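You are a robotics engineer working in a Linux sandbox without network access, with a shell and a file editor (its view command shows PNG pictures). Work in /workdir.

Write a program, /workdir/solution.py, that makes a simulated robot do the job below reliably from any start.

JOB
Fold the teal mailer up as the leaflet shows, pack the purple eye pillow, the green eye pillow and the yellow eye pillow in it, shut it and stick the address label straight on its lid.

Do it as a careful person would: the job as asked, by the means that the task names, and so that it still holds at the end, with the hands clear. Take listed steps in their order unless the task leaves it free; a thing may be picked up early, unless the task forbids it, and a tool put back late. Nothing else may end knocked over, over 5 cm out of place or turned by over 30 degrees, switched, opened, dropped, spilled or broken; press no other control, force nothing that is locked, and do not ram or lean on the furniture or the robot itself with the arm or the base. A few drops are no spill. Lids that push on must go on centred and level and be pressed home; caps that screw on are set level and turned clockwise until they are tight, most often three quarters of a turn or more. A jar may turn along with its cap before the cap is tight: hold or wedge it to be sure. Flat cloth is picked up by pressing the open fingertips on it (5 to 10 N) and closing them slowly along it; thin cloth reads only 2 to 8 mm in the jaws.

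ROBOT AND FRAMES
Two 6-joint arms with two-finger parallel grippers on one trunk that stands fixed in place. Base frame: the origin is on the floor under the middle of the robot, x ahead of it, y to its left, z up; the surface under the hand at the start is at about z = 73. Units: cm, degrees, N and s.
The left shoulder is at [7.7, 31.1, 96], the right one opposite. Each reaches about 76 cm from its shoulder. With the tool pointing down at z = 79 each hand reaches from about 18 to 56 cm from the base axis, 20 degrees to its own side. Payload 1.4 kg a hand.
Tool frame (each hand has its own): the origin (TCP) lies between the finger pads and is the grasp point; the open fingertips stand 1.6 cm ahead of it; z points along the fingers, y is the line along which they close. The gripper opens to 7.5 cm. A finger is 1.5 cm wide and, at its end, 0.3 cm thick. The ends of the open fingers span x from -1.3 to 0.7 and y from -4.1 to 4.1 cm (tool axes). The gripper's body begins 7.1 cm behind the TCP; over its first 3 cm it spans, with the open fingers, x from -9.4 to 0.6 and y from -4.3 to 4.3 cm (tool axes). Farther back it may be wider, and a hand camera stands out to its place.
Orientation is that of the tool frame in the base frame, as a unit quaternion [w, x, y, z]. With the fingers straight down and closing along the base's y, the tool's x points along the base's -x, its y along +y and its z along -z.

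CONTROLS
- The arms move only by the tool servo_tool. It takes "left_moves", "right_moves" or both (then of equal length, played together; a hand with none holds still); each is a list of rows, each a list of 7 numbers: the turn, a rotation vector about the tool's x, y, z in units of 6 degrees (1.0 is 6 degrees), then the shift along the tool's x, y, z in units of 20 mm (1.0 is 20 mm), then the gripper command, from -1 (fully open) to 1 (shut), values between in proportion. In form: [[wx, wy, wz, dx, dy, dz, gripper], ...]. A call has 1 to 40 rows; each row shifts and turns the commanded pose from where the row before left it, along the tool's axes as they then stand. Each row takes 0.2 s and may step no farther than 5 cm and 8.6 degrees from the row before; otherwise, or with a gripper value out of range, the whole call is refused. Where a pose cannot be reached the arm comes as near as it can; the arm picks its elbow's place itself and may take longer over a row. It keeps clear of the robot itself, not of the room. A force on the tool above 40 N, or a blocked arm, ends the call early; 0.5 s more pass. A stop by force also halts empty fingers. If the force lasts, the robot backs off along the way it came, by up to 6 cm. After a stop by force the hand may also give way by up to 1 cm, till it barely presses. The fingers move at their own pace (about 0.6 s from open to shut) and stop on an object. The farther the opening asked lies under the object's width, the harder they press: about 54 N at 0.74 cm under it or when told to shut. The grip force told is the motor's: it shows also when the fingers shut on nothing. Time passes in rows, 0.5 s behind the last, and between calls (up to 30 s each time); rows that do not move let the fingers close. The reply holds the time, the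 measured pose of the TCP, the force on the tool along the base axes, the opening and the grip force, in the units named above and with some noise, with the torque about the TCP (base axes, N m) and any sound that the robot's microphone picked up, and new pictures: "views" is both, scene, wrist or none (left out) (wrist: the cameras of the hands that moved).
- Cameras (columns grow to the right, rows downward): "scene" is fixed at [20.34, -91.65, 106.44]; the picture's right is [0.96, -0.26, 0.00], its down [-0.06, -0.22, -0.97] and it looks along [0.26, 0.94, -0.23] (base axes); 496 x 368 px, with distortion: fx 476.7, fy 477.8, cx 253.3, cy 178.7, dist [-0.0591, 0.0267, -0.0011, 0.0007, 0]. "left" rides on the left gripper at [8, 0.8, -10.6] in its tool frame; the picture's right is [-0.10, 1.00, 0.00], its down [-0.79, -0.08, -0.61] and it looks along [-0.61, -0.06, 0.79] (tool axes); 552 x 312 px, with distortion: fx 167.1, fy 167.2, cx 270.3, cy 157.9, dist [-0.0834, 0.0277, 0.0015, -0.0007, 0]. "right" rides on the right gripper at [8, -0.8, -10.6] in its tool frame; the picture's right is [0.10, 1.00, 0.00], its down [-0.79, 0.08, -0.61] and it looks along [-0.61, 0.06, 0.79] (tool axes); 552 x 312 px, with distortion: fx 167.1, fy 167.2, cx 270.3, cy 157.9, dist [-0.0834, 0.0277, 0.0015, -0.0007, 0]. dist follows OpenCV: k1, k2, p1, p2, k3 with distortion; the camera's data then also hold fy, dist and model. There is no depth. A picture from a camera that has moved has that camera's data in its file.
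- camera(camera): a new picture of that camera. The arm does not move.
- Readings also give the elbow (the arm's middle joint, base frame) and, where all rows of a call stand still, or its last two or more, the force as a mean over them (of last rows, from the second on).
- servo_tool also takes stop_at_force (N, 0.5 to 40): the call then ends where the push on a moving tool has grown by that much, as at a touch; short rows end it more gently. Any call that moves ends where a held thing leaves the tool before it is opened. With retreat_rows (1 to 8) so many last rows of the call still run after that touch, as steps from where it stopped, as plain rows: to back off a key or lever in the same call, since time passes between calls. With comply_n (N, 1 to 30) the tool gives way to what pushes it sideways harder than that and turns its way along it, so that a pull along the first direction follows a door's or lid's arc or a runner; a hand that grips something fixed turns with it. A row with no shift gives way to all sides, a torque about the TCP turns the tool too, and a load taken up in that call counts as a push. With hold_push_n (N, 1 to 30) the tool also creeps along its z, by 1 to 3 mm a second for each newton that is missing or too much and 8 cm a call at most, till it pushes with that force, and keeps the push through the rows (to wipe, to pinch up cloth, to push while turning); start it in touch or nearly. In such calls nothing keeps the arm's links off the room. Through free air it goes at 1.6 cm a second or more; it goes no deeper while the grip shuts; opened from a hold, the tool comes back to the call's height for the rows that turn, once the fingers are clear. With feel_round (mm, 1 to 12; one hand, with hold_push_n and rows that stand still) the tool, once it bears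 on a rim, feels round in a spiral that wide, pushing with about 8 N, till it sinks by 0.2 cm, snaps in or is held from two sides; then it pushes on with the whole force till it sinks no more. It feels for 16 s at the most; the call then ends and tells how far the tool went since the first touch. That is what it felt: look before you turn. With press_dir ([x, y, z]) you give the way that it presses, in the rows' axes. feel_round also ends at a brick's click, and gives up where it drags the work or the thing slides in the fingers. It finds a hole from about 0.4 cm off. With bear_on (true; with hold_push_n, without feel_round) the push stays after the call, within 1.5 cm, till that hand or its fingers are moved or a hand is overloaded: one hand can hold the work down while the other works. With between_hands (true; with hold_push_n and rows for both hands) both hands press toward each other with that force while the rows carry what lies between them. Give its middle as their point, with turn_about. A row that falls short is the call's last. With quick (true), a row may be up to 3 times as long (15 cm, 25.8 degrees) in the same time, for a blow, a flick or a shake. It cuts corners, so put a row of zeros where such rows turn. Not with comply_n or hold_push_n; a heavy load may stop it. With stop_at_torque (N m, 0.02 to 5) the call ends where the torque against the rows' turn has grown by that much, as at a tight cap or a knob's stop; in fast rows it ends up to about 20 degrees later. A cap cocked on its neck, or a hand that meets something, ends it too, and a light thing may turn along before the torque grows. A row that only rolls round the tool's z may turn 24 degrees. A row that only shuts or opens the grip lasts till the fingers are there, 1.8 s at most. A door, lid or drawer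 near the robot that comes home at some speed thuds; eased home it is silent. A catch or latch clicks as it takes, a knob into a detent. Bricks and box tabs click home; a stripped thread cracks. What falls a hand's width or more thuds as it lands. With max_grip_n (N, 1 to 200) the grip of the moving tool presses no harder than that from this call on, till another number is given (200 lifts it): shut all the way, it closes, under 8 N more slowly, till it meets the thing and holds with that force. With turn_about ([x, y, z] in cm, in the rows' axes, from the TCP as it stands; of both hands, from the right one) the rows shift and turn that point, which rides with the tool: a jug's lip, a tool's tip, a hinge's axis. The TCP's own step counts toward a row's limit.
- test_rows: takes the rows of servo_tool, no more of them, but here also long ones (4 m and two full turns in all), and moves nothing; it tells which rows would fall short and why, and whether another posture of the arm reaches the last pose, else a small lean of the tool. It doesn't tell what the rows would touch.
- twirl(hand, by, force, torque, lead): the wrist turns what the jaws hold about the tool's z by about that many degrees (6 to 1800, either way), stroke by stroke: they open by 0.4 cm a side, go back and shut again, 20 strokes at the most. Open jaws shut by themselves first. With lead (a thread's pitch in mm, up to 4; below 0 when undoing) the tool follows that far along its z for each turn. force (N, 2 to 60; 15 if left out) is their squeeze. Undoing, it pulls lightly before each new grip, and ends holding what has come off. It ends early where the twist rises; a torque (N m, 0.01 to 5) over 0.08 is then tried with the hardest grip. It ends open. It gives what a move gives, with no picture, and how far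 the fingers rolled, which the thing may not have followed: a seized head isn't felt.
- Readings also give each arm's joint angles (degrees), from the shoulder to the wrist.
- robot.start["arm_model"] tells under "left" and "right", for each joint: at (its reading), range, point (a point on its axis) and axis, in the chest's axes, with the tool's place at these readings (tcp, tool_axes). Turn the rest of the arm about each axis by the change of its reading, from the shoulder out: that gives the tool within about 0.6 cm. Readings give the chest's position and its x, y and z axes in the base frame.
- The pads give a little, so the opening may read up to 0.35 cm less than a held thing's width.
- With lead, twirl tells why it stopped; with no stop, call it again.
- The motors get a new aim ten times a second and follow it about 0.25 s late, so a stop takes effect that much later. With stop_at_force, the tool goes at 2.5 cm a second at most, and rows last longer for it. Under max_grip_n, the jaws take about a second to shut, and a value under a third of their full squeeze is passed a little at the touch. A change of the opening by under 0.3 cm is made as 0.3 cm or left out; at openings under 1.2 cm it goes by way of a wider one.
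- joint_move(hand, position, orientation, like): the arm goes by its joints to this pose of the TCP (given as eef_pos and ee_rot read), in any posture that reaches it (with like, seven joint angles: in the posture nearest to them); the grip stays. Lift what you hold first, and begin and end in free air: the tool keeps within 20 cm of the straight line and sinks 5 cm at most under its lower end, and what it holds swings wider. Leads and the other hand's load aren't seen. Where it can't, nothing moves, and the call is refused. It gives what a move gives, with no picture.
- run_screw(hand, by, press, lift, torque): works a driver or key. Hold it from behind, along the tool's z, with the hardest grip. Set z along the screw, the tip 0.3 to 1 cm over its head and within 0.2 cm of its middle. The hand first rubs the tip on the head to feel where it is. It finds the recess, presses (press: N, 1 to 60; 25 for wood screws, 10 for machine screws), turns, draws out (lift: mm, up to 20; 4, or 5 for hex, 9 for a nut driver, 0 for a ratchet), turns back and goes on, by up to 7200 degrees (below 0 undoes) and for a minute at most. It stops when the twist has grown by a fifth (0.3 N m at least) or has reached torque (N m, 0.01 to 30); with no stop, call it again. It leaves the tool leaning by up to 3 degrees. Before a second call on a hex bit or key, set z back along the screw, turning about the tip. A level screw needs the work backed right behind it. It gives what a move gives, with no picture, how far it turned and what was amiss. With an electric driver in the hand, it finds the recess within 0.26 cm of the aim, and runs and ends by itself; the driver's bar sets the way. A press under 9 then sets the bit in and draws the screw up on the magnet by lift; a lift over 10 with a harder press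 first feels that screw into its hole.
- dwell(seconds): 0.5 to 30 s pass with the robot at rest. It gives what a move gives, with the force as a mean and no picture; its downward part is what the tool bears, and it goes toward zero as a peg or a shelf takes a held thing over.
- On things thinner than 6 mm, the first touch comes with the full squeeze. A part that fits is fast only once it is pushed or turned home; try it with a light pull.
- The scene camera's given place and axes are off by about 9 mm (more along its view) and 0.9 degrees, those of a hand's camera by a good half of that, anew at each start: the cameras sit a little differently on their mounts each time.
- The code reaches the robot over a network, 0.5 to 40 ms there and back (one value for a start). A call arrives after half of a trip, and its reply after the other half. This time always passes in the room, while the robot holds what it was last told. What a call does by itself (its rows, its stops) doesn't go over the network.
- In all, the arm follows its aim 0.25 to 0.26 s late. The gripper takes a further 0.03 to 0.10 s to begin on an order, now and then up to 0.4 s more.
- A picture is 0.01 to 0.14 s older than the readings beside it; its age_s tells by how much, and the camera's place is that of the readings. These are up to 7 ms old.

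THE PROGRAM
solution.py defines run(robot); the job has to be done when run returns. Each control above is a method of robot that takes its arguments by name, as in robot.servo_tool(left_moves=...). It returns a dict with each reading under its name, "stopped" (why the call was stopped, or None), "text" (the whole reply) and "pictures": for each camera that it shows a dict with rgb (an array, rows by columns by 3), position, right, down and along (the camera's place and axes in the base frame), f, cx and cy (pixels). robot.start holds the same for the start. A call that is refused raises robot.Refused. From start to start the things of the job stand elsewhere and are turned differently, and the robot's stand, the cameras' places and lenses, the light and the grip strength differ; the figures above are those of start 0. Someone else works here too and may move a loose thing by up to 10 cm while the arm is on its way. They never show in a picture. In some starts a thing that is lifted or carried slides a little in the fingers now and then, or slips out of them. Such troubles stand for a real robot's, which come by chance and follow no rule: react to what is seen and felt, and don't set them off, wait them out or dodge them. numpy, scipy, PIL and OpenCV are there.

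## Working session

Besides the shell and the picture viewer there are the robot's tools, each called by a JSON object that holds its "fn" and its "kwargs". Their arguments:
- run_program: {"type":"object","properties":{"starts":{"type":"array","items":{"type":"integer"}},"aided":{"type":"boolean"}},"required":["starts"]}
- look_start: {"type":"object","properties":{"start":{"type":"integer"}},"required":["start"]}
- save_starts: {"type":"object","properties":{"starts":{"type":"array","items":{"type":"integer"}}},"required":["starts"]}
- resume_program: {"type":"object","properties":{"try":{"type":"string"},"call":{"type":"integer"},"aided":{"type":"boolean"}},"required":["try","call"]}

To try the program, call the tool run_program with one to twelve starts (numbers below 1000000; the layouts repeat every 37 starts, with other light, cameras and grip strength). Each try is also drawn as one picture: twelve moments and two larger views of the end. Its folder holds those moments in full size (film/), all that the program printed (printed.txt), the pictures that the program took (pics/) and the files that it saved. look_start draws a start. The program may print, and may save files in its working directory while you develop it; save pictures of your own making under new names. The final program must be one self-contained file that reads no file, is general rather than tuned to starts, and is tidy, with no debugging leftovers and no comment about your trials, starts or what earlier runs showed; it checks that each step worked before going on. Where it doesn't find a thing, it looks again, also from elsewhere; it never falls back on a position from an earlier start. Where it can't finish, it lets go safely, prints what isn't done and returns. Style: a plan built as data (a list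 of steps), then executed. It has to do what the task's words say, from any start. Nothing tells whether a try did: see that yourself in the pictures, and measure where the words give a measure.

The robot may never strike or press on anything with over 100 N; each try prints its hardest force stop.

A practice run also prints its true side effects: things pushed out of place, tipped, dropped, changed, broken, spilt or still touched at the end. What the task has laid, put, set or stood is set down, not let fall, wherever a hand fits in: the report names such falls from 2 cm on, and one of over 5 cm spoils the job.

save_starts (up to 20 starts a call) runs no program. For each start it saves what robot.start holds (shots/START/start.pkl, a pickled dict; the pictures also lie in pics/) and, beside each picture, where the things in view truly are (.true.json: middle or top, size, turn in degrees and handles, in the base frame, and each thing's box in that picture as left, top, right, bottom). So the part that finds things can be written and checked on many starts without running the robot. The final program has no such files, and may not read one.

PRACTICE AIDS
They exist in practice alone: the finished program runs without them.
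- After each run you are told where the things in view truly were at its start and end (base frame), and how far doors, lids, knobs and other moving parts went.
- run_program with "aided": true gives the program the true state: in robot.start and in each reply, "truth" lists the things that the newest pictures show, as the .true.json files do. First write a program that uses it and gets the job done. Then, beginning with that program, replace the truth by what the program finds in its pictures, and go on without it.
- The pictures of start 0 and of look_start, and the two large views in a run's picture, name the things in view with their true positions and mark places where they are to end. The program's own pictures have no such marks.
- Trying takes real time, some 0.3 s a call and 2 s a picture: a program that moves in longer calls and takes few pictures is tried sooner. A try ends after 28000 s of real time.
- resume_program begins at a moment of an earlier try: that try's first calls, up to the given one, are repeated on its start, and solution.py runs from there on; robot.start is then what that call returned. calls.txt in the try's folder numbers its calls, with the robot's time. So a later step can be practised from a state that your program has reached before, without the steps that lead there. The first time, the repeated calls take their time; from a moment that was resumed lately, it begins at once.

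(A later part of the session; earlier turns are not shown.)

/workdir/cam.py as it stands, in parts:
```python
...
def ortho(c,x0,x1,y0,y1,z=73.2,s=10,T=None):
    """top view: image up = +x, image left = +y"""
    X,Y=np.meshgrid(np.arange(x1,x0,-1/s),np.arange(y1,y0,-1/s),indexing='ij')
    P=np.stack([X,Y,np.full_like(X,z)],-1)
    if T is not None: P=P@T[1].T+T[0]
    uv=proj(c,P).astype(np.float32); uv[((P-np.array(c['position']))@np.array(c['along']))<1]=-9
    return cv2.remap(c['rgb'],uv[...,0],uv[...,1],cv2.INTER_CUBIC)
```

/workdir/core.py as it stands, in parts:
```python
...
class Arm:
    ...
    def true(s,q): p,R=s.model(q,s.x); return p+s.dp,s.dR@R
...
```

```bash
cd /workdir; ls runs/014_start30/pics | head -50; cat flat.py ex.py cam.py fit.py tips.py cal2.py; ls runs/029_start30; grep -v settle runs/029_start30/log.txt
```

```text
000_left.json
000_left.png
000_right.json
000_right.png
000_scene.json
000_scene.png
003_right.json
003_right.png
005_right.json
005_right.png
008_right.json
008_right.png
010_right.json
010_right.png
013_right.json
013_right.png
015_right.json
015_right.png
017_right.json
017_right.png
020_right.json
020_right.png
022_right.json
022_right.png
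025_right.json
025_right.png
027_right.json
027_right.png
030_right.json
030_right.png
032_right.json
032_right.png
034_right.json
034_right.png
040_left.json
040_left.png
042_left.json
042_left.png
044_left.json
044_left.png
046_left.json
046_left.png
049_left.json
049_left.png
051_left.json
051_left.png
053_left.json
053_left.png
056_left.json
056_left.png
from core import *
from fit import fitpose,samples
from tips import mount,findtips,tri
H=[(-13.12,1.0),(-13.12,10.4),None,(-12.92,10.7),(-12.78,14.1),(-11.3,16.5),(-7.3,16.5),None,(-6.43,18.1),(-6.18,24.27),(-4.9,24.27),None,(-2.2,24.27),(2.2,24.27),None,(4.9,24.27),(6.18,24.27),(6.43,18.1),None,(7.3,16.53),(11.3,16.53),(12.78,14.1),(12.86,12.2),None,(14.3,11.88),(16.5,13.82),(18.7,15.04),(23.3,15.04),(25.13,9.9),None,(26.2,9.3),(30.3,9.1),(31.28,8.67),(31.88,7.6),(31.88,0)]
P2,N2=samples(H)
def cal30(b):
    """dev only: the calibration of start 30"""
    X={'right':[-0.71,-0.36,1.01,-0.6,-1.63,2.61,-0.18,0,0,-0.82,0.11,0.08,0.14,0.01,-0.48,0.06,-0.67,-0.08,-0.35,0.27,-0.69,-0.88,-0.62,0.03],'left':[0.51,0.15,0.27,1.97,-1.32,-3.03,-0.11,0.05,-0.04,-0.33,-0.15,-0.02,1.31,-0.13,-0.51,0.22,-0.75,-0.06,-0.48,0.05,-0.49,-0.67,-0.21,0.1]}
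    d=pickle.load(open('/workdir/shots/30/start.pkl','rb'))
    for h in HANDS:
        a=b.arm[h]; a.x=np.array(X[h]); a.x[:6]+=a.x[18:]*(A(30,40,95,40,90,0)-np.array(pickle.load(open("/workdir/shots/0/start.pkl","rb"))["arm_model"][h]["at"])[[0,1,3,4,5,6]])/57
        mp,mR=mount(d['pictures'][h],np.array(d[h+'_eef_pos']),quat(d[h+'_ee_rot']))
        t={'right':A(-.08,.14,2.5),'left':A(.55,.03,1.13)}[h]; b.mount[h]=(A(.6,0,1.55)-(t-mp)*7.95/7.74,mR); b.sync(h)
def locate(b,h,c,M,use=True):
    if type(b.r).__name__=='Mock': return
    pic=b.look(h); p,R=b.pose(h); mp,mR=b.mount[h]
    Rc,pc,n,res=fitpose(pic,M.T@R@mR,M.T@(p+R@mp-c),P2,N2,(10,6,4,3))
    R2=M@Rc@mR.T; p2=c+M@pc-R2@mp; log('  locate',h,n,res,p2-p,np.degrees(logR(R2@R.T)))
    if use and n>40: a=b.arm[h]; a.dp=a.dp+p2-p; a.dR=R2@R.T@a.dR; b.rebase(h)
from core import *
from box import *
ST=pickle.load(open('/workdir/shots/30/start.pkl','rb')); ARM={h:Arm(ST,h) for h in HANDS}
POSES=[(34,0),(34,-8),(34,8),(31,0),(37,0)]
def score(h,ws,box=None,other=None,fingers=False,skip=()):
    g={}
    for w in ws:
        cloud=None
        if box is not None:
            if w.card: box.a.update(w.card)
            cloud={n:c for n,c in box.cloud().items() if c[:,2].max()>74 and n not in skip}
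        a=ARM[h]; ob=None if other is None else ARM[OTHER[h]].balls(ARM[OTHER[h]].solve(other.point(),other.R),other.o or 0)
        for k,v in gaps(a,a.solve(w.point(),w.R),w.o or 0,ob,cloud,fingers).items(): g[k]=min(g.get(k,9),v)
    return g
def show(tag,gs): print(tag,' | '.join(worst(g) or 'ok' for g in gs))
import numpy as np, cv2, json
def KD(c): return np.array([[c['f'],0,c['cx']],[0,c['fy'],c['cy']],[0,0,1.]]),np.array(c['dist'],float)
def CR(c): return np.column_stack([c['right'],c['down'],c['along']])
def ray(c,px):
    K,D=KD(c); n=cv2.undistortPointsIter(np.array(px,float).reshape(-1,1,2),K,D,None,None,(3,50,1e-9)).reshape(-1,2)
    return np.c_[n,np.ones(len(n))]@CR(c).T
def onplane(c,px,z):
    d=ray(c,px);p=np.array(c['position']); return p+d*((z-p[2])/d[:,2])[:,None]
def proj(c,P,R=None,p=None):
    R=CR(c) if R is None else R; p=np.array(c['position']) if p is None else p
    X=(np.asarray(P,float)-p)@R; x=X[...,0]/X[...,2];y=X[...,1]/X[...,2];r=x*x+y*y;k1,k2,p1,p2,k3=c['dist']
    f=1+r*(k1+r*(k2+r*k3))
    return np.stack([c['f']*(x*f+2*p1*x*y+p2*(r+2*x*x))+c['cx'],c['fy']*(y*f+p1*(r+2*y*y)+2*p2*x*y)+c['cy']],-1)
def ortho(c,x0,x1,y0,y1,z=73.2,s=10,T=None):
    """top view: image up = +x, image left = +y"""
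    X,Y=np.meshgrid(np.arange(x1,x0,-1/s),np.arange(y1,y0,-1/s),indexing='ij')
    P=np.stack([X,Y,np.full_like(X,z)],-1)
    if T is not None: P=P@T[1].T+T[0]
    uv=proj(c,P).astype(np.float32); uv[((P-np.array(c['position']))@np.array(c['along']))<1]=-9
    return cv2.remap(c['rgb'],uv[...,0],uv[...,1],cv2.INTER_CUBIC)
import numpy as np,cv2,pickle
from cam import *
from kin import *
HALF=[(-13.1,1.0),(-13.1,10.5),(-12.9,10.55),(-12.9,14),(-11.3,16.5),(-6.85,16.5),None,(-6.65,16.7),(-6.65,18),None,(-6.3,18.1),(-6.3,24.3),(-5,24.3),None,(-2,24.3),(2,24.3),None,(5,24.3),(6.3,24.3),(6.3,18.1),None,(6.65,18),(6.65,16.7),None,(6.85,16.5),(11.3,16.5),(12.9,14),(12.9,12),None,(14.3,12),(16.5,13.9),(19,14.7),(23,14.7),(25.3,10),None,(26,9.5),(30.5,9.4),(32,8),(32,0)]
def samples(half,step=.5):
    P=[];N=[]
    for a,b in zip(half,half[1:]):
        if a is None or b is None: continue
        a=np.array(a);b=np.array(b);L=np.linalg.norm(b-a)
        if L<.8: continue
        n=max(1,int((L-.5)/step)); d=(b-a)/L
        for t in (np.arange(n)+.5)/n*(L-.5)+.25:
            for s in(1,-1): P.append((a+d*t)*[1,s]);N.append(np.array([-d[1],d[0]])*[1,s])
    return np.array(P),np.array(N)
def teal(rgb):
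    f=cv2.GaussianBlur(rgb.astype(np.float32),(0,0),.6); r,g,b=f[...,0],f[...,1],f[...,2]
    return ((g+b)/2-r)/((r+g+b)/3+15),f.mean(2)
def bil(im,uv): return cv2.remap(im,uv[...,0].astype(np.float32),uv[...,1].astype(np.float32),cv2.INTER_LINEAR,borderValue=np.nan)
def measure(c,T,P,N,R,p,rad):
    """P,N 3d in the same frame as camera pose R,p; returns pixel edge points, normals, mask"""
    uv=proj(c,P,R,p); t=proj(c,P+np.cross([0,0,1],N)*.05,R,p)-uv; t/=np.linalg.norm(t,axis=1)[:,None]+1e-9
    n=np.c_[t[:,1],-t[:,0]]; n*=np.sign(((proj(c,P+N*.05,R,p)-uv)*n).sum(1))[:,None]
    X=(P-p)@R; ok=(X[:,2]>3)&(np.hypot(X[:,0],X[:,1])<2.1*X[:,2])
    s=np.arange(-rad-3,rad+3.01,.5); prof=bil(T,uv[:,None]+n[:,None]*s[None,:,None])
    k=6; inner=prof[:,:-2*k]; outer=prof[:,2*k:]
    good=(inner>.25)&(outer<-.1)
    g=prof[:,k-2:-k-2]-prof[:,k+2:len(s)-k+2]; g=np.where(good&np.isfinite(g),g,0)
    j=(g*(1-.3*np.abs(s[k:-k])/rad)).argmax(1); i=np.arange(len(P)); ok&=g[i,j]>.15
    w=np.arange(-5,6); pr=prof[i[:,None],j[:,None]+k+w]; hi=pr[:,0];lo=pr[:,-1]
    fr=np.clip((pr-lo[:,None])/(hi-lo+1e-6)[:,None],0,1)
    off=s[j+k]+(fr.sum(1)-5.5)*.5
    ok&=np.isfinite(off)
    return uv+n*np.nan_to_num(off)[:,None],n,ok
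def fitpose(c,R,p,P2,N2,rads=(25,15,8,4,3)):
    T,_=teal(c['rgb']); N=np.c_[N2,np.zeros(len(N2))]; R0,p0=R,p
    for rad in rads:
        P=np.c_[P2,np.full(len(P2),.25)]
        P[:,2]=np.where(((p-P)*N).sum(1)>0,.1,.25)
        m,n,ok=measure(c,T,P,N,R,p,rad)
        if ok.sum()<12: return R,p,ok.sum(),9
        for it in range(5):
            f=lambda x:((proj(c,P[ok],rv(x[3:])@R,p+x[:3])-m[ok])*n[ok]).sum(1)
            r=f(np.zeros(6)); J=np.column_stack([(f(e*1e-4)-r)/1e-4 for e in np.eye(6)])
            w=1/(1+(r/(rad/6))**2); pri=np.diag([1,1,1,400,400,400.])*.3
            x0=np.r_[p-p0,Rot.from_matrix(R@R0.T).as_rotvec()]
            x=-np.linalg.solve(J.T@(J*w[:,None])+pri,J.T@(w*r)+pri@x0); R=rv(x[3:])@R;p=p+x[:3]
    return R,p,ok.sum(),np.median(np.abs(r))
if __name__=='__main__':
    np.set_printoptions(precision=2,suppress=True,linewidth=200)
    rec=pickle.load(open('runs/014_start30/rec.pkl','rb'))
    c0,M=np.array([36.7,-.6,73]),rot([0,0,1],2.2); P2,N2=samples(HALF); O=[];out=[]
    for i,e in enumerate(rec):
        c=e['pic']; R0=M.T@Rot.from_matrix(CR(c)).as_matrix(); p0=M.T@(c['position']-c0)
        R,p,n,res=fitpose(c,R0,p0,P2,N2); out.append((R,p,n,res))
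        print(i,e['cam'],n,round(res,2),p-p0,np.degrees(Rot.from_matrix(R@R0.T).as_rotvec()),end=' | ' if i%2==0 else '\n')
        if n>60 and res<.8:
            cc=dict(c,position=p,right=R[:,0],down=R[:,1],along=R[:,2]); im=ortho(cc,-15,34,-26,26,.25,20).astype(np.float32)
            X,Y=np.meshgrid(np.arange(34,-15,-.05),np.arange(26,-26,-.05),indexing='ij'); d=np.sqrt((X-p[0])**2+(Y-p[1])**2+p[2]**2)
            ok=(im.max(2)-im.min(2)>25)*1.; ok=cv2.erode(cv2.morphologyEx(ok,cv2.MORPH_CLOSE,np.ones((15,15))),np.ones((15,15)))
            w=ok*(p[2]/d**2)**4; O.append((im*w[...,None],w))
    im=sum(o[0] for o in O)/(sum(o[1] for o in O)[...,None]+1e-30); im=im.astype(np.uint8)
    cv2.imwrite('v/mosaic.png',im[...,::-1]); pickle.dump(out,open('poses.pkl','wb'))
    for a in HALF:
        if a:
            for s in(1,-1): cv2.circle(im,(int((26-s*a[1])*20),int((34-a[0])*20)),2,(255,0,0),-1)
    cv2.imwrite('v/b.png',im[...,::-1])
import numpy as np,cv2,pickle
from cam import *
from kin import *
from lib import quat
def mount(c,pt,Rt): return Rt.T@(np.array(c['position'])-pt),Rt.T@Rot.from_matrix(CR(c)).as_matrix()
def findtips(c,mp,mR,o,T=None):
    """pixel places of the two finger ends"""
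    out=[]; f=c['rgb'].astype(np.float32)
    for s in(-1,1):
        y=s*(o/2+.12); u=proj(c,[.5,y,1.55],mR,mp); d=unit(u-proj(c,[-.1,y,.3],mR,mp)); n=np.array([d[1],-d[0]])
        a,b=np.meshgrid(np.arange(-16,12,.25),np.arange(-14,14,.25),indexing='ij')
        uv=(u+a[...,None]*d+b[...,None]*n).astype(np.float32); w=cv2.remap(f,uv[...,0],uv[...,1],cv2.INTER_CUBIC)
        bg=np.median(w[-20:].reshape(-1,3),0); ch=bg-bg.mean()
        t=(w@ch)/(bg@ch) if ch.std()>6 else w.mean(2)/bg.mean()
        lo=np.percentile(t[:24],8); m=(t<(1+lo)/2).astype(np.uint8)
        k,lab,st,_=cv2.connectedComponentsWithStats(m)
        if k<2: out.append(None); continue
        m=lab==1+st[1:,4].argmax(); rows=np.where(m.sum(1)>=4)[0]
        if len(rows)==0: out.append(None); continue
        top=rows.max(); sl=m[max(top-14,0):top-3]
        if top<20 or top>100 or not 8<sl.sum(1).mean()<30: out.append(None); continue
        out.append(u+a[top,0]*d+b[0][np.where(sl)[1]].mean()*n)
    return out
def tri(c,px,mp,mR,sep):
    cc=dict(c,right=mR[:,0],down=mR[:,1],along=mR[:,2]); d=ray(cc,px); d/=np.linalg.norm(d[:,[0,2]],axis=1)[:,None]
    k=sep/(d[1,1]-d[0,1]); return mp+k*d.mean(0)
if __name__=='__main__':
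    np.set_printoptions(precision=2,suppress=True,linewidth=200)
    rec=pickle.load(open('runs/014_start30/rec.pkl','rb'))
    for e in rec[:28]:
        h=e['cam'];mp,mR=mount(e['pic'],np.array(e['read'][h+'_eef_pos']),quat(e['read'][h+'_ee_rot'])); t=findtips(e['pic'],mp,mR,7.5)
        print(h,t,tri(e['pic'],t,mp,mR,7.74) if all(x is not None for x in t) else '')
    A=[]
    for n in range(40):
        d=pickle.load(open(f'shots/{n}/start.pkl','rb'))
        for h in('left','right'):
            c=d['pictures'][h];mp,mR=mount(c,np.array(d[h+'_eef_pos']),quat(d[h+'_ee_rot'])); t=findtips(c,mp,mR,7.5)
            if all(x is not None for x in t): A.append(np.r_[tri(c,t,mp,mR,7.74),mp[0],abs(mp[1]),mp[2],c['f'],c['cx']])
    A=np.array(A);print(len(A),np.median(A,0),A.std(0),1.48*np.median(np.abs(A-np.median(A,0)),0));print(np.corrcoef(A[:,:6].T))
import numpy as np,pickle,sys
from fit import *
from tips import *
from lib import START0,quat,logR
from scipy.optimize import least_squares
np.set_printoptions(precision=2,suppress=True,linewidth=200)
H=[(-13.12,1.0),(-13.12,10.4),None,(-12.92,10.7),(-12.78,14.1),(-11.3,16.5),(-7.3,16.5),None,(-6.43,18.1),(-6.18,24.27),(-4.9,24.27),None,(-2.2,24.27),(2.2,24.27),None,(4.9,24.27),(6.18,24.27),(6.43,18.1),None,(7.3,16.53),(11.3,16.53),(12.78,14.1),(12.86,12.2),None,(14.3,11.88),(16.5,13.82),(18.7,15.04),(23.3,15.04),(25.13,9.9),None,(26.2,9.3),(30.3,9.1),(31.28,8.67),(31.88,7.6),(31.88,0)]
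P2,N2=samples(H); N=np.c_[N2,np.zeros(len(N2))]
rec=pickle.load(open('runs/014_start30/rec.pkl','rb')); poses=pickle.load(open('poses.pkl','rb'))
c0,M=np.array([36.7,-.6,73]),rot([0,0,1],2.2)
def grav(a,q):
    p,R,P,A=a.fk(q,True); tau=np.zeros(6)
    for k,pt,m in((1,(P[1]+P[2])/2,1.2),(2,(P[2]+P[3])/2+[0,0,0],1.0),(3,P[4],.45),(4,P[5],.4),(5,p+R@[-3.5,0,-9],.7)):
        for j in range(k+1): tau[j]+=A[j]@np.cross((pt-P[j])/100,[0,0,-9.81*m])
    return tau
for h in('right','left'):
    a=Arm(START0,h); obs=[]; prev=None
    tip={'right':np.array([-.08,.14,2.5]),'left':np.array([.55,.03,1.13])}[h]
    for i,e in enumerate(rec[:28]):
        if e['cam']!=h: continue
        c=e['pic'];R,p,n,res=fitpose(c,*poses[i][:2],P2,N2,(4,3))
        r=e['read']; q=np.array(r[h+'_joint angles'])[[0,1,3,4,5,6]]; pt,Rt=np.array(r[h+'_eef_pos']),quat(r[h+'_ee_rot'])
        mp,mR=mount(c,pt,Rt); t=mp+(tip-mp)*7.95/7.74; mp=mp+np.array([.6,0,1.55])-t
        sg=np.sign(q-prev) if prev is not None else np.zeros(6); prev=q
        Rw=M@R@mR.T; pw=M@p+c0-Rw@mp
        q,_,_=a.ik(pt,Rt,q); q2,e1,e2=a.ik(pw,Rw,q)
        obs.append(dict(q=q,g=grav(a,q),sg=sg,R=Rw,p=pw,n=n))
        print(h,i,n,round(res,2),'q',q.round(),'dq',q2-q,'g',obs[-1]['g'],'dp',pw-pt)
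    def tool(o,x):
        dq=x[:6]+x[12:18]*o['g']+x[24:30]*np.tanh(o['g']/.1)+x[30:36]*o['sg']+x[36:42]*(o['q']-a.at)/57
        pt,Rt=a.fk(o['q']+dq)
        B=rv(np.radians(x[21:24])); pt=a.pt[0]+x[18:21]+B@(pt-a.pt[0]);Rt=B@Rt
        return pt+Rt@x[6:9],Rt@rv(np.radians(x[9:12]))
    base=list(range(12))+list(range(18,24))
    for name,use in(('off+mount',range(12)),('+base',base),('+base+flex',base+list(range(12,18))),('+base+play',base+list(range(24,30))),('+base+dir',base+list(range(30,36))),('+base+scale',base+list(range(36,42))),('all',range(42))):
        use=list(use); sig=np.r_[[3]*6,[.1]*3,[.5]*3,[.3]*3,[1]*3,[.7]*3,[1]*3,[.5]*12,[1]*6]
        def full(y): x=np.zeros(42);x[use]=y;return x
        def res(o,x):
            p,R=tool(o,x); return np.r_[(o['p']-p)/.1,np.degrees(logR(o['R']@R.T))/.3]
        r0=np.array([res(o,np.zeros(42)) for o in obs]); x=np.zeros(len(use))
        for it in range(2):
            r0=np.array([res(o,full(x)) for o in obs]); J=np.stack([(np.array([res(o,full(x+e*.01)) for o in obs])-r0)/.01 for e in np.eye(len(use))],-1)
            def solve(k): 
                Jk=J[k].reshape(-1,len(use)); return -np.linalg.solve(Jk.T@Jk+np.diag(1/sig[use]**2),Jk.T@r0[k].ravel()+x/sig[use]**2)
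            good=[i for i,o in enumerate(obs) if o['n']>60]
            E=np.array([r0[i]+J[i]@solve([k for k in good if k!=i]) for i in good])*np.r_[[.1]*3,[.3]*3]
            x=x+solve(good)
        print(h,name,'LOO rms',np.sqrt((E**2).mean(0)),x)
calls.txt
film
film.png
log.txt
pics
printed.txt
rec.pkl
solution.py
state2.pkl
  pinch 6.37 6.37 [-0.09  0.31  0.08]
[prised] t=16.0 n=1 [36.7, -0.6, 73.2] -88.0 0 riw=43 rwt=3
     right err [-0.02  0.06 -0.11] [ 0.1  0.  -0.3] push [ -0.    0.1 -13.7] o 5.63 9.8 q [ 37.  48. 100.  46. 136.  31.]
[back] t=19.6 n=2 [36.7, -0.6, 73.2] -88.0 0 riw=17 rwt=-1
     right err [ 0.04 -0.52  0.05] [-1.2 -0.  -0.3] push [  0.    0.9 -12.6] o 7.5 0.1 q [ 14.  29. 127.   9.  94.   9.]
  pinch 5.52 6.37 [-0.06 -0.3   0.21]
[prised] t=29.0 n=3 [36.7, -0.7, 73.2] -88.0 0 riw=59
     right err [0.01 0.35 0.17] [ 0.8 -0.2 -0.6] push [  0.5  -1.  -15.4] o 5.22 5.6 q [ 37.  47. 100.  45. 135.  31.]
[back] t=32.9 n=4 [36.7, -0.6, 73.2] -88.0 0 riw=29
     right err [-0.06  0.16 -0.1 ] [ 0.2 -0.2  0.2] push [-0.3 -0.8 -9.7] o 7.5 0.1 q [ 14.  29. 127.   8.  93.   8.]
[closed] t=36.2 n=5 [36.7, -0.9, 73.2] -87.0 0 riw=34
     right err [-0.06 -1.74 -0.04] [-3.5  0.3 -0.5] push [ -0.1   3.  -14.1] o 5.29 9.0 q [ 18.  30. 125.  12.  97.  12.]
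   !! stopped in row 5 (right hand): the held thing left the tool; the commanded pose is now the measured one
[grasped] t=39.7 n=6 [36.4, 2.7, 73.2] -88.0 0 riw=63 rwt=3
     right err [0.53 1.17 1.2 ] [ 2.6 -0.7  0.2] push [ 1.7 -1.4 -6.1] o 0.76 31.9 q [ 22.  23. 122.  19.  95.  17.]
[moved] t=41.8 n=7 [36.4, -0.6, 73.2] -91.0 0 riw=79 rwt=5
     right err [2.4  2.12 1.49] [ 5.6 -4.7 -0.6] push [-0.2 -3.2 -5.5] o 0.23 34.3 q [ 19.  16. 132.  11.  94.  17.]
[free] t=44.6 n=8 [36.3, 0.2, 73.2] -93.0 0 riw=39 rwt=1
  pinch 6.3 6.47 [-0.24 -0.25  0.03]
[prised] t=62.4 n=9 [36.1, 0.2, 73.1] -93.0 0 fw=45 riw=39 rwt=1
     right err [-0.05 -0.07  0.09] [0.1 0.2 0.2] push [ -0.1   0.1 -14.5] o 5.29 6.1 q [ 36.  55.  84.  66.  54. -57.]
[back] t=66.4 n=10 [36.1, 0.2, 73.2] -93.0 0 fw=20 riw=39 rwt=1
     right err [-0.48  0.13  0.08] [0.4 0.9 0.1] push [  1.   -0.1 -13. ] o 7.5 0.0 q [ 54.  27. 131.   8.  84. -36.]
[front] t=72.9 n=11 [36.1, 0.2, 73.2] -93.0 0 riw=39 rwt=1
  pinch 4.99 5.34 [-0.52  0.3  -0.25]
[prised] t=87.5 n=12 [36.0, 0.1, 73.2] -93.0 0 llwg=35 riw=39
     left err [ 0.11 -0.4   0.17] [-1.1 -0.  -0.2] push [  0.2   0.3 -14.6] o 4.95 6.6 q [ 34.  62.  70.  24. 133.  15.]
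[back] t=91.0 n=13 [36.0, 0.2, 73.2] -93.0 0 llwg=11 riw=39
     left err [0.17 0.11 0.05] [ 1.1 -0.3 -0. ] push [ -0.8   0.3 -10.9] o 7.47 0.1 q [ 21.  49.  95.  -1. 100.  19.]
[wing] t=92.8 n=14 [36.0, 0.2, 73.2] -93.0 0 llwg=12 riw=39
```

View /workdir/start0/pics/000_scene.png

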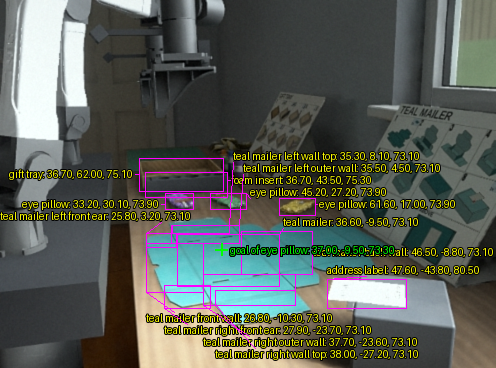

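```bash
cd /workdir; ls v; ls runs/014_start30/pics/*.png | tail -5; python3 -c "
import pickle,cv2,numpy as np
r=pickle.load(open('runs/014_start30/rec.pkl','rb'))
ims=[cv2.resize(e['pic']['rgb'],None,fx=2,fy=2,interpolation=cv2.INTER_CUBIC) for e in r[28:30]]
cv2.imwrite('v/a.png',np.vstack(ims)[...,::-1])"
```

```text
a.png
b.png
c.png
mosaic.png
runs/014_start30/pics/078_right.png
runs/014_start30/pics/080_right.png
runs/014_start30/pics/083_right.png
runs/014_start30/pics/085_right.png
runs/014_start30/pics/087_right.png
```

View /workdir/v/a.png

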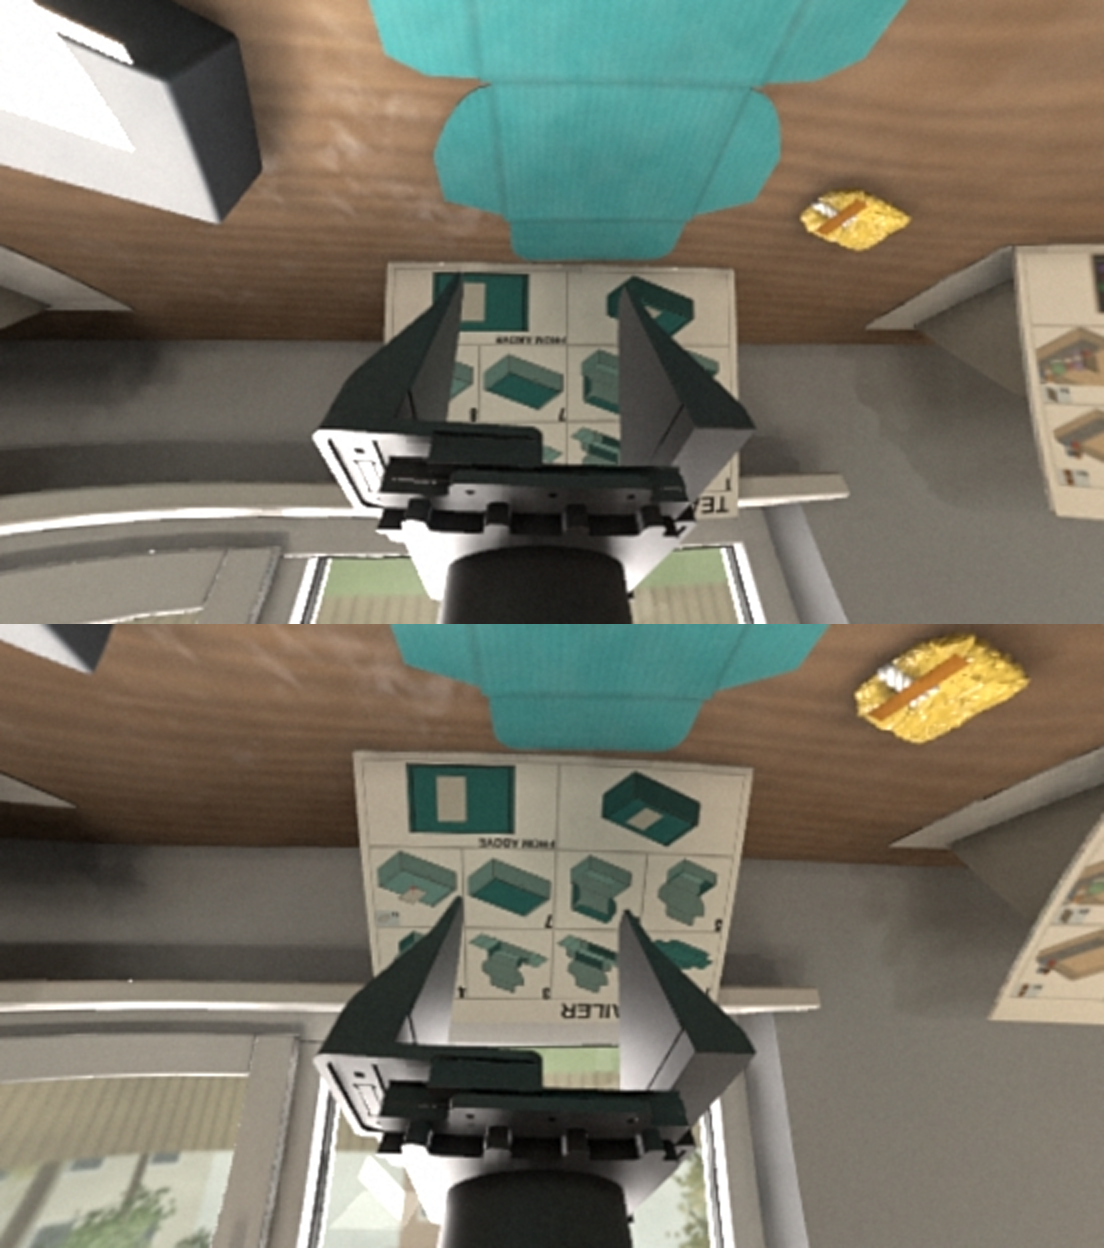

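View /workdir/v/mosaic.png

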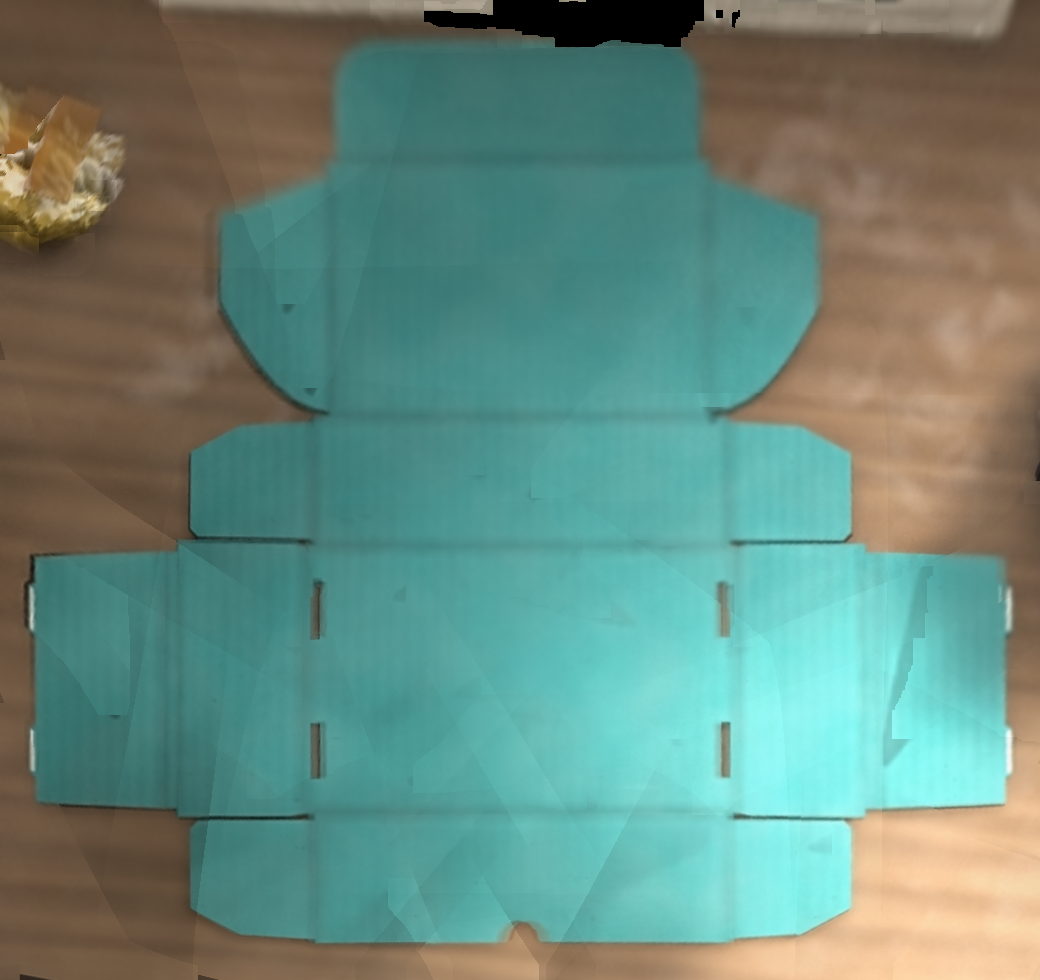

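```bash
cd /workdir; cat lay.py; python3 - <<'E'
import json
t=json.load(open('shots/30/pics/000_scene.true.json'))
print(t.keys())
for x in t['things']: 
    if 'wall' not in x['name'] and 'ear' not in x['name']: print({k:v for k,v in x.items() if k!='box'})
E
```

```text
import json,numpy as np,cv2
from core import *
from flat import H
def things(n):
    T=[]
    for c in('scene','left','right'):
        for t in json.load(open(f'/workdir/shots/{n}/pics/000_{c}.true.json'))['things']:
            if not any(t['name']==u['name'] and t.get('centre')==u.get('centre') for u in T): T.append(t)
    return T
if __name__=='__main__':
    s=2.4; tiles=[]
    for n in range(37):
        im=np.full((int(80*s),int(130*s),3),255,np.uint8); px=lambda p:np.int32(np.c_[(68-np.array(p)[:,1])*s,(88-np.array(p)[:,0])*s])
        T=things(n); cv2.line(im,*map(tuple,px([[16.5,40],[16.5,-40]])),(0,0,0),2)
        for t in T:
            if 'size' not in t or 'centre' not in t: continue
            c=np.array(t['centre'][:2]); R=rot(EZ,t['yaw'])[:2,:2]
            if t['name']=='teal mailer':
                h=np.array([p for p in H if p]); h=np.r_[h,h[::-1]*[1,-1]]; cv2.fillPoly(im,[px(c+h@rot(EZ,t['yaw']+90)[:2,:2].T)],(170,170,0)); m=t
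            else:
                q=np.array([[1,1],[1,-1],[-1,-1],[-1,1]])*np.array(t['size'][:2])/2
                cv2.fillPoly(im,[px(c+q@R.T)],{'eye pillow':(200,0,200),'address label':(0,0,255),'label feeder':(90,90,90)}.get(t['name'],(0,160,255)))
                if t['name']=='address label': cv2.polylines(im,[px(c+(np.array([[6,6],[6,-6],[-6,-6],[-6,6]])+[0,3.8])@R.T)],True,(0,0,0))
                if t['name']=='foam insert':
                    e=c[0]-16.5; cv2.line(im,*map(tuple,px([[e,68],[e,-62]])),(0,120,0),1); cv2.line(im,*map(tuple,px([[e+50,20],[e+50,-30]])),(0,120,0),1)
        cv2.putText(im,f"{n} {m['centre'][:2]} {m['yaw']+90:.0f}",(3,12),0,.42,(0,0,0)); cv2.rectangle(im,(0,0),im.shape[1::-1],(0,0,0)); tiles.append(im)
    tiles+=[tiles[0]*0]*5
    cv2.imwrite('v/a.png',np.vstack([np.hstack(tiles[i*6:i*6+6]) for i in range(7)]))
dict_keys(['time_s', 'things'])
{'name': 'teal mailer', 'centre': [36.7, -0.6, 73.1], 'size': [21.6, 13.3, 0.3], 'yaw': -88.0, 'tilt': 0, 'foot_top_z': [73.0, 73.3]}
{'name': 'eye pillow', 'centre': [27.8, 32.5, 73.9], 'size': [5.4, 11.8, 1.8], 'yaw': 168.0, 'tilt': 0, 'foot_top_z': [73.0, 74.8]}
{'name': 'teal mailer inside', 'top': [37.1, -0.6, 73.3], 'size': [17.2, 10.6], 'yaw': -88.0}
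{'name': 'eye pillow', 'centre': [40.8, 34.3, 73.9], 'size': [5.4, 11.8, 1.8], 'yaw': -74.0, 'tilt': 0, 'foot_top_z': [73.0, 74.8]}
{'name': 'eye pillow', 'centre': [60.6, 27.5, 73.9], 'size': [5.4, 11.8, 1.8], 'yaw': 162.0, 'tilt': 0, 'foot_top_z': [73.0, 74.8]}
{'name': 'address label', 'centre': [46.6, -32.0, 80.5], 'size': [6.0, 9.0, 0.0], 'yaw': -115.0, 'tilt': 0, 'foot_top_z': [80.4, 80.6]}
{'name': 'foam insert', 'centre': [36.7, 53.5, 75.3], 'size': [5.6, 23.4, 4.6], 'yaw': -89.0, 'tilt': 0, 'foot_top_z': [73.0, 77.6]}
{'name': 'gift tray', 'centre': [36.7, 72.0, 75.1], 'size': [25.3, 24.6, 4.2], 'yaw': -90.0, 'tilt': 0, 'foot_top_z': [73.0, 77.2]}
```

```bash
cd /workdir; python3 lay.py
```

```text
(no output)
```

View /workdir/v/a.png

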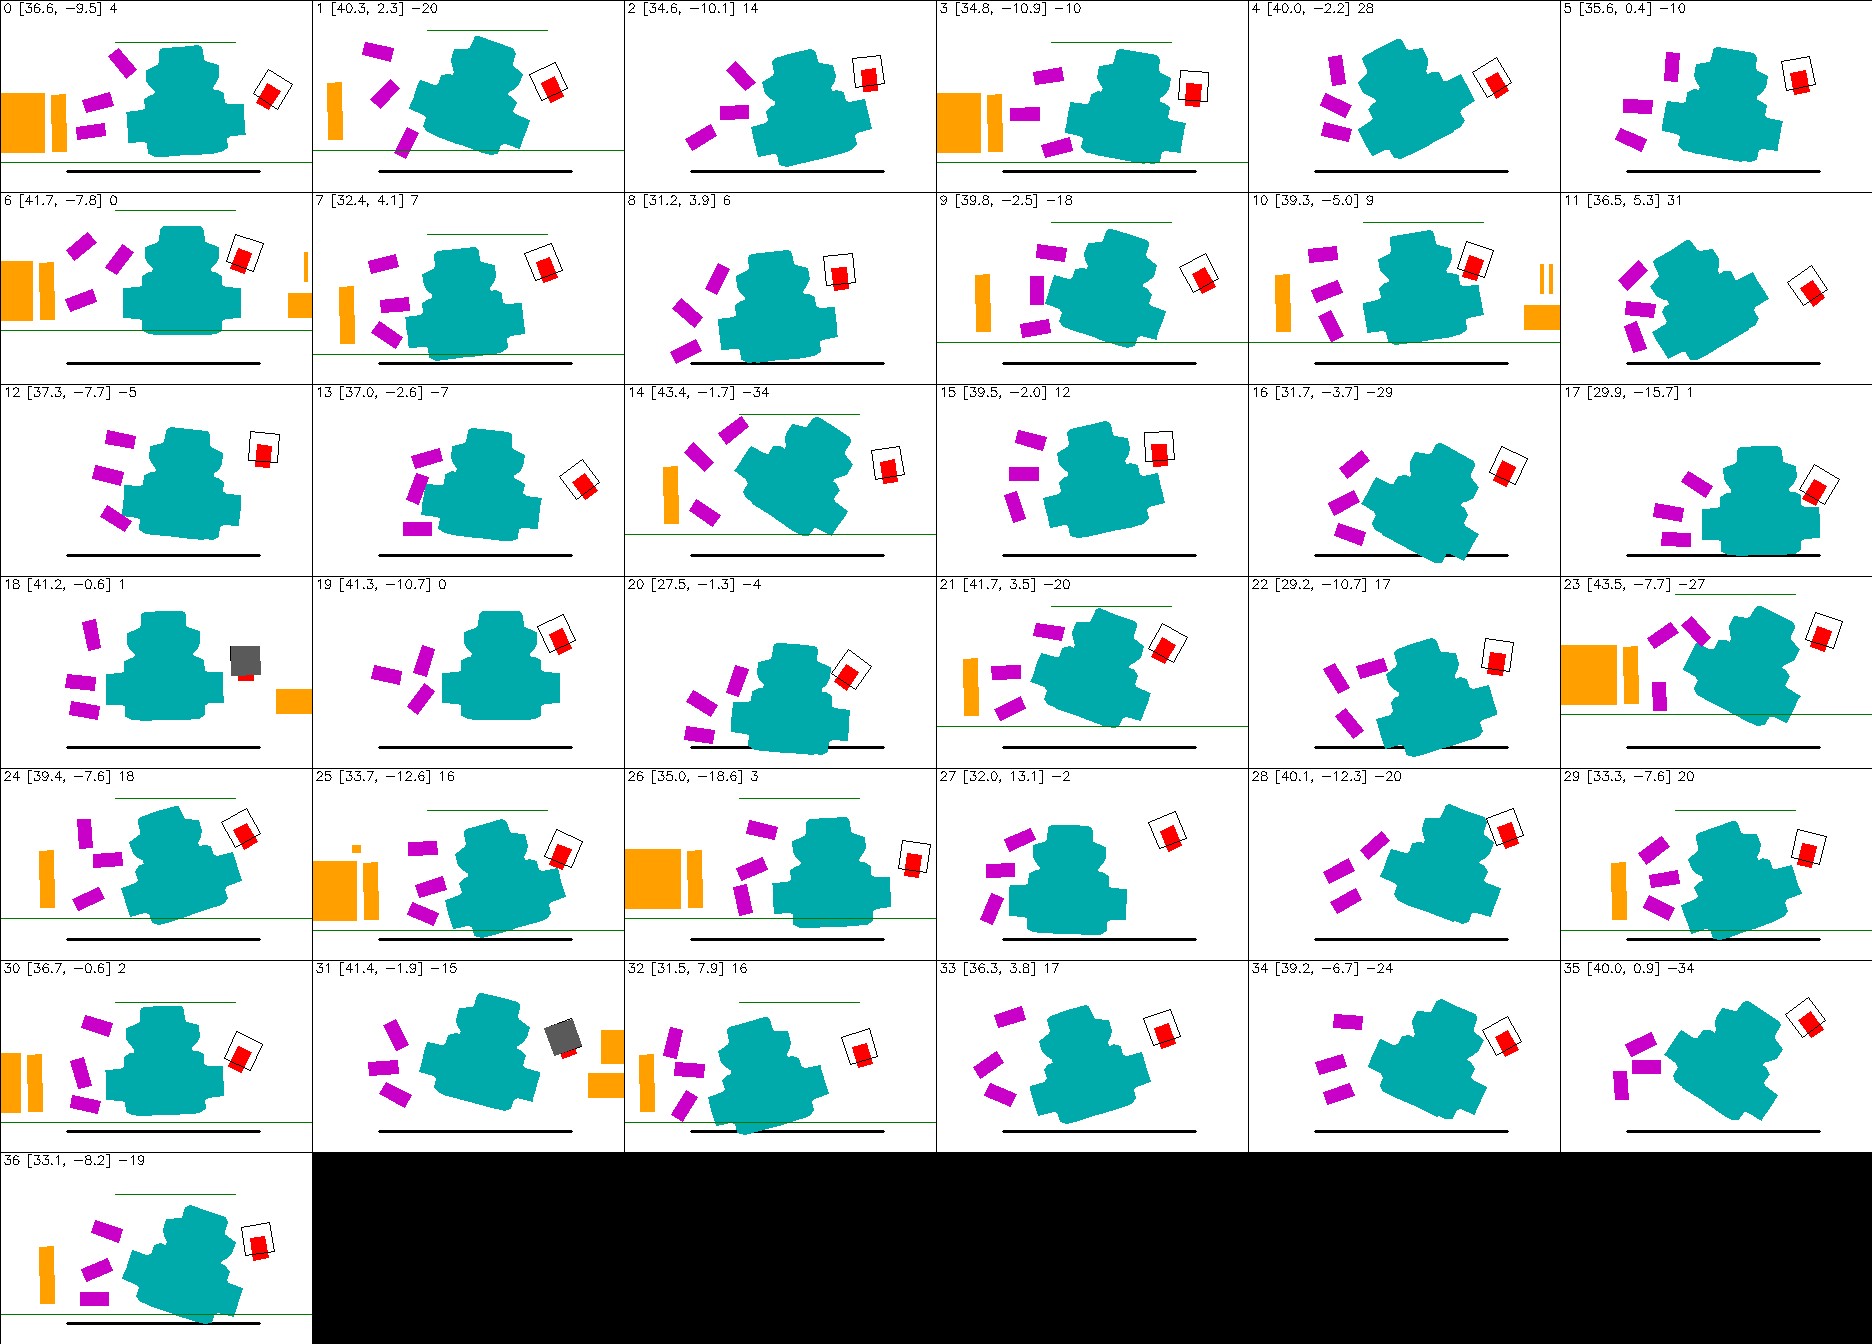

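```bash
cd /workdir; python3 - <<'E'
import pickle,cv2,numpy as np
from cam import *
T=[]
for n in (8,16,17,20,22,27,6,14,19,23):
    d=pickle.load(open(f'shots/{n}/start.pkl','rb'))
    im=ortho(d['pictures']['right'],5,90,-45,35,73,4).copy()
    for x in range(10,90,10): cv2.line(im,(0,(90-x)*4),(12,(90-x)*4),(255,0,0)); cv2.putText(im,str(x),(14,(90-x)*4+4),0,.35,(255,255,0))
    cv2.putText(im,str(n),(280,20),0,.6,(255,0,0),2); T.append(im)
cv2.imwrite('v/a.png',np.vstack([np.hstack(T[:5]),np.hstack(T[5:])])[...,::-1])
E
```

```text
(no output)
```

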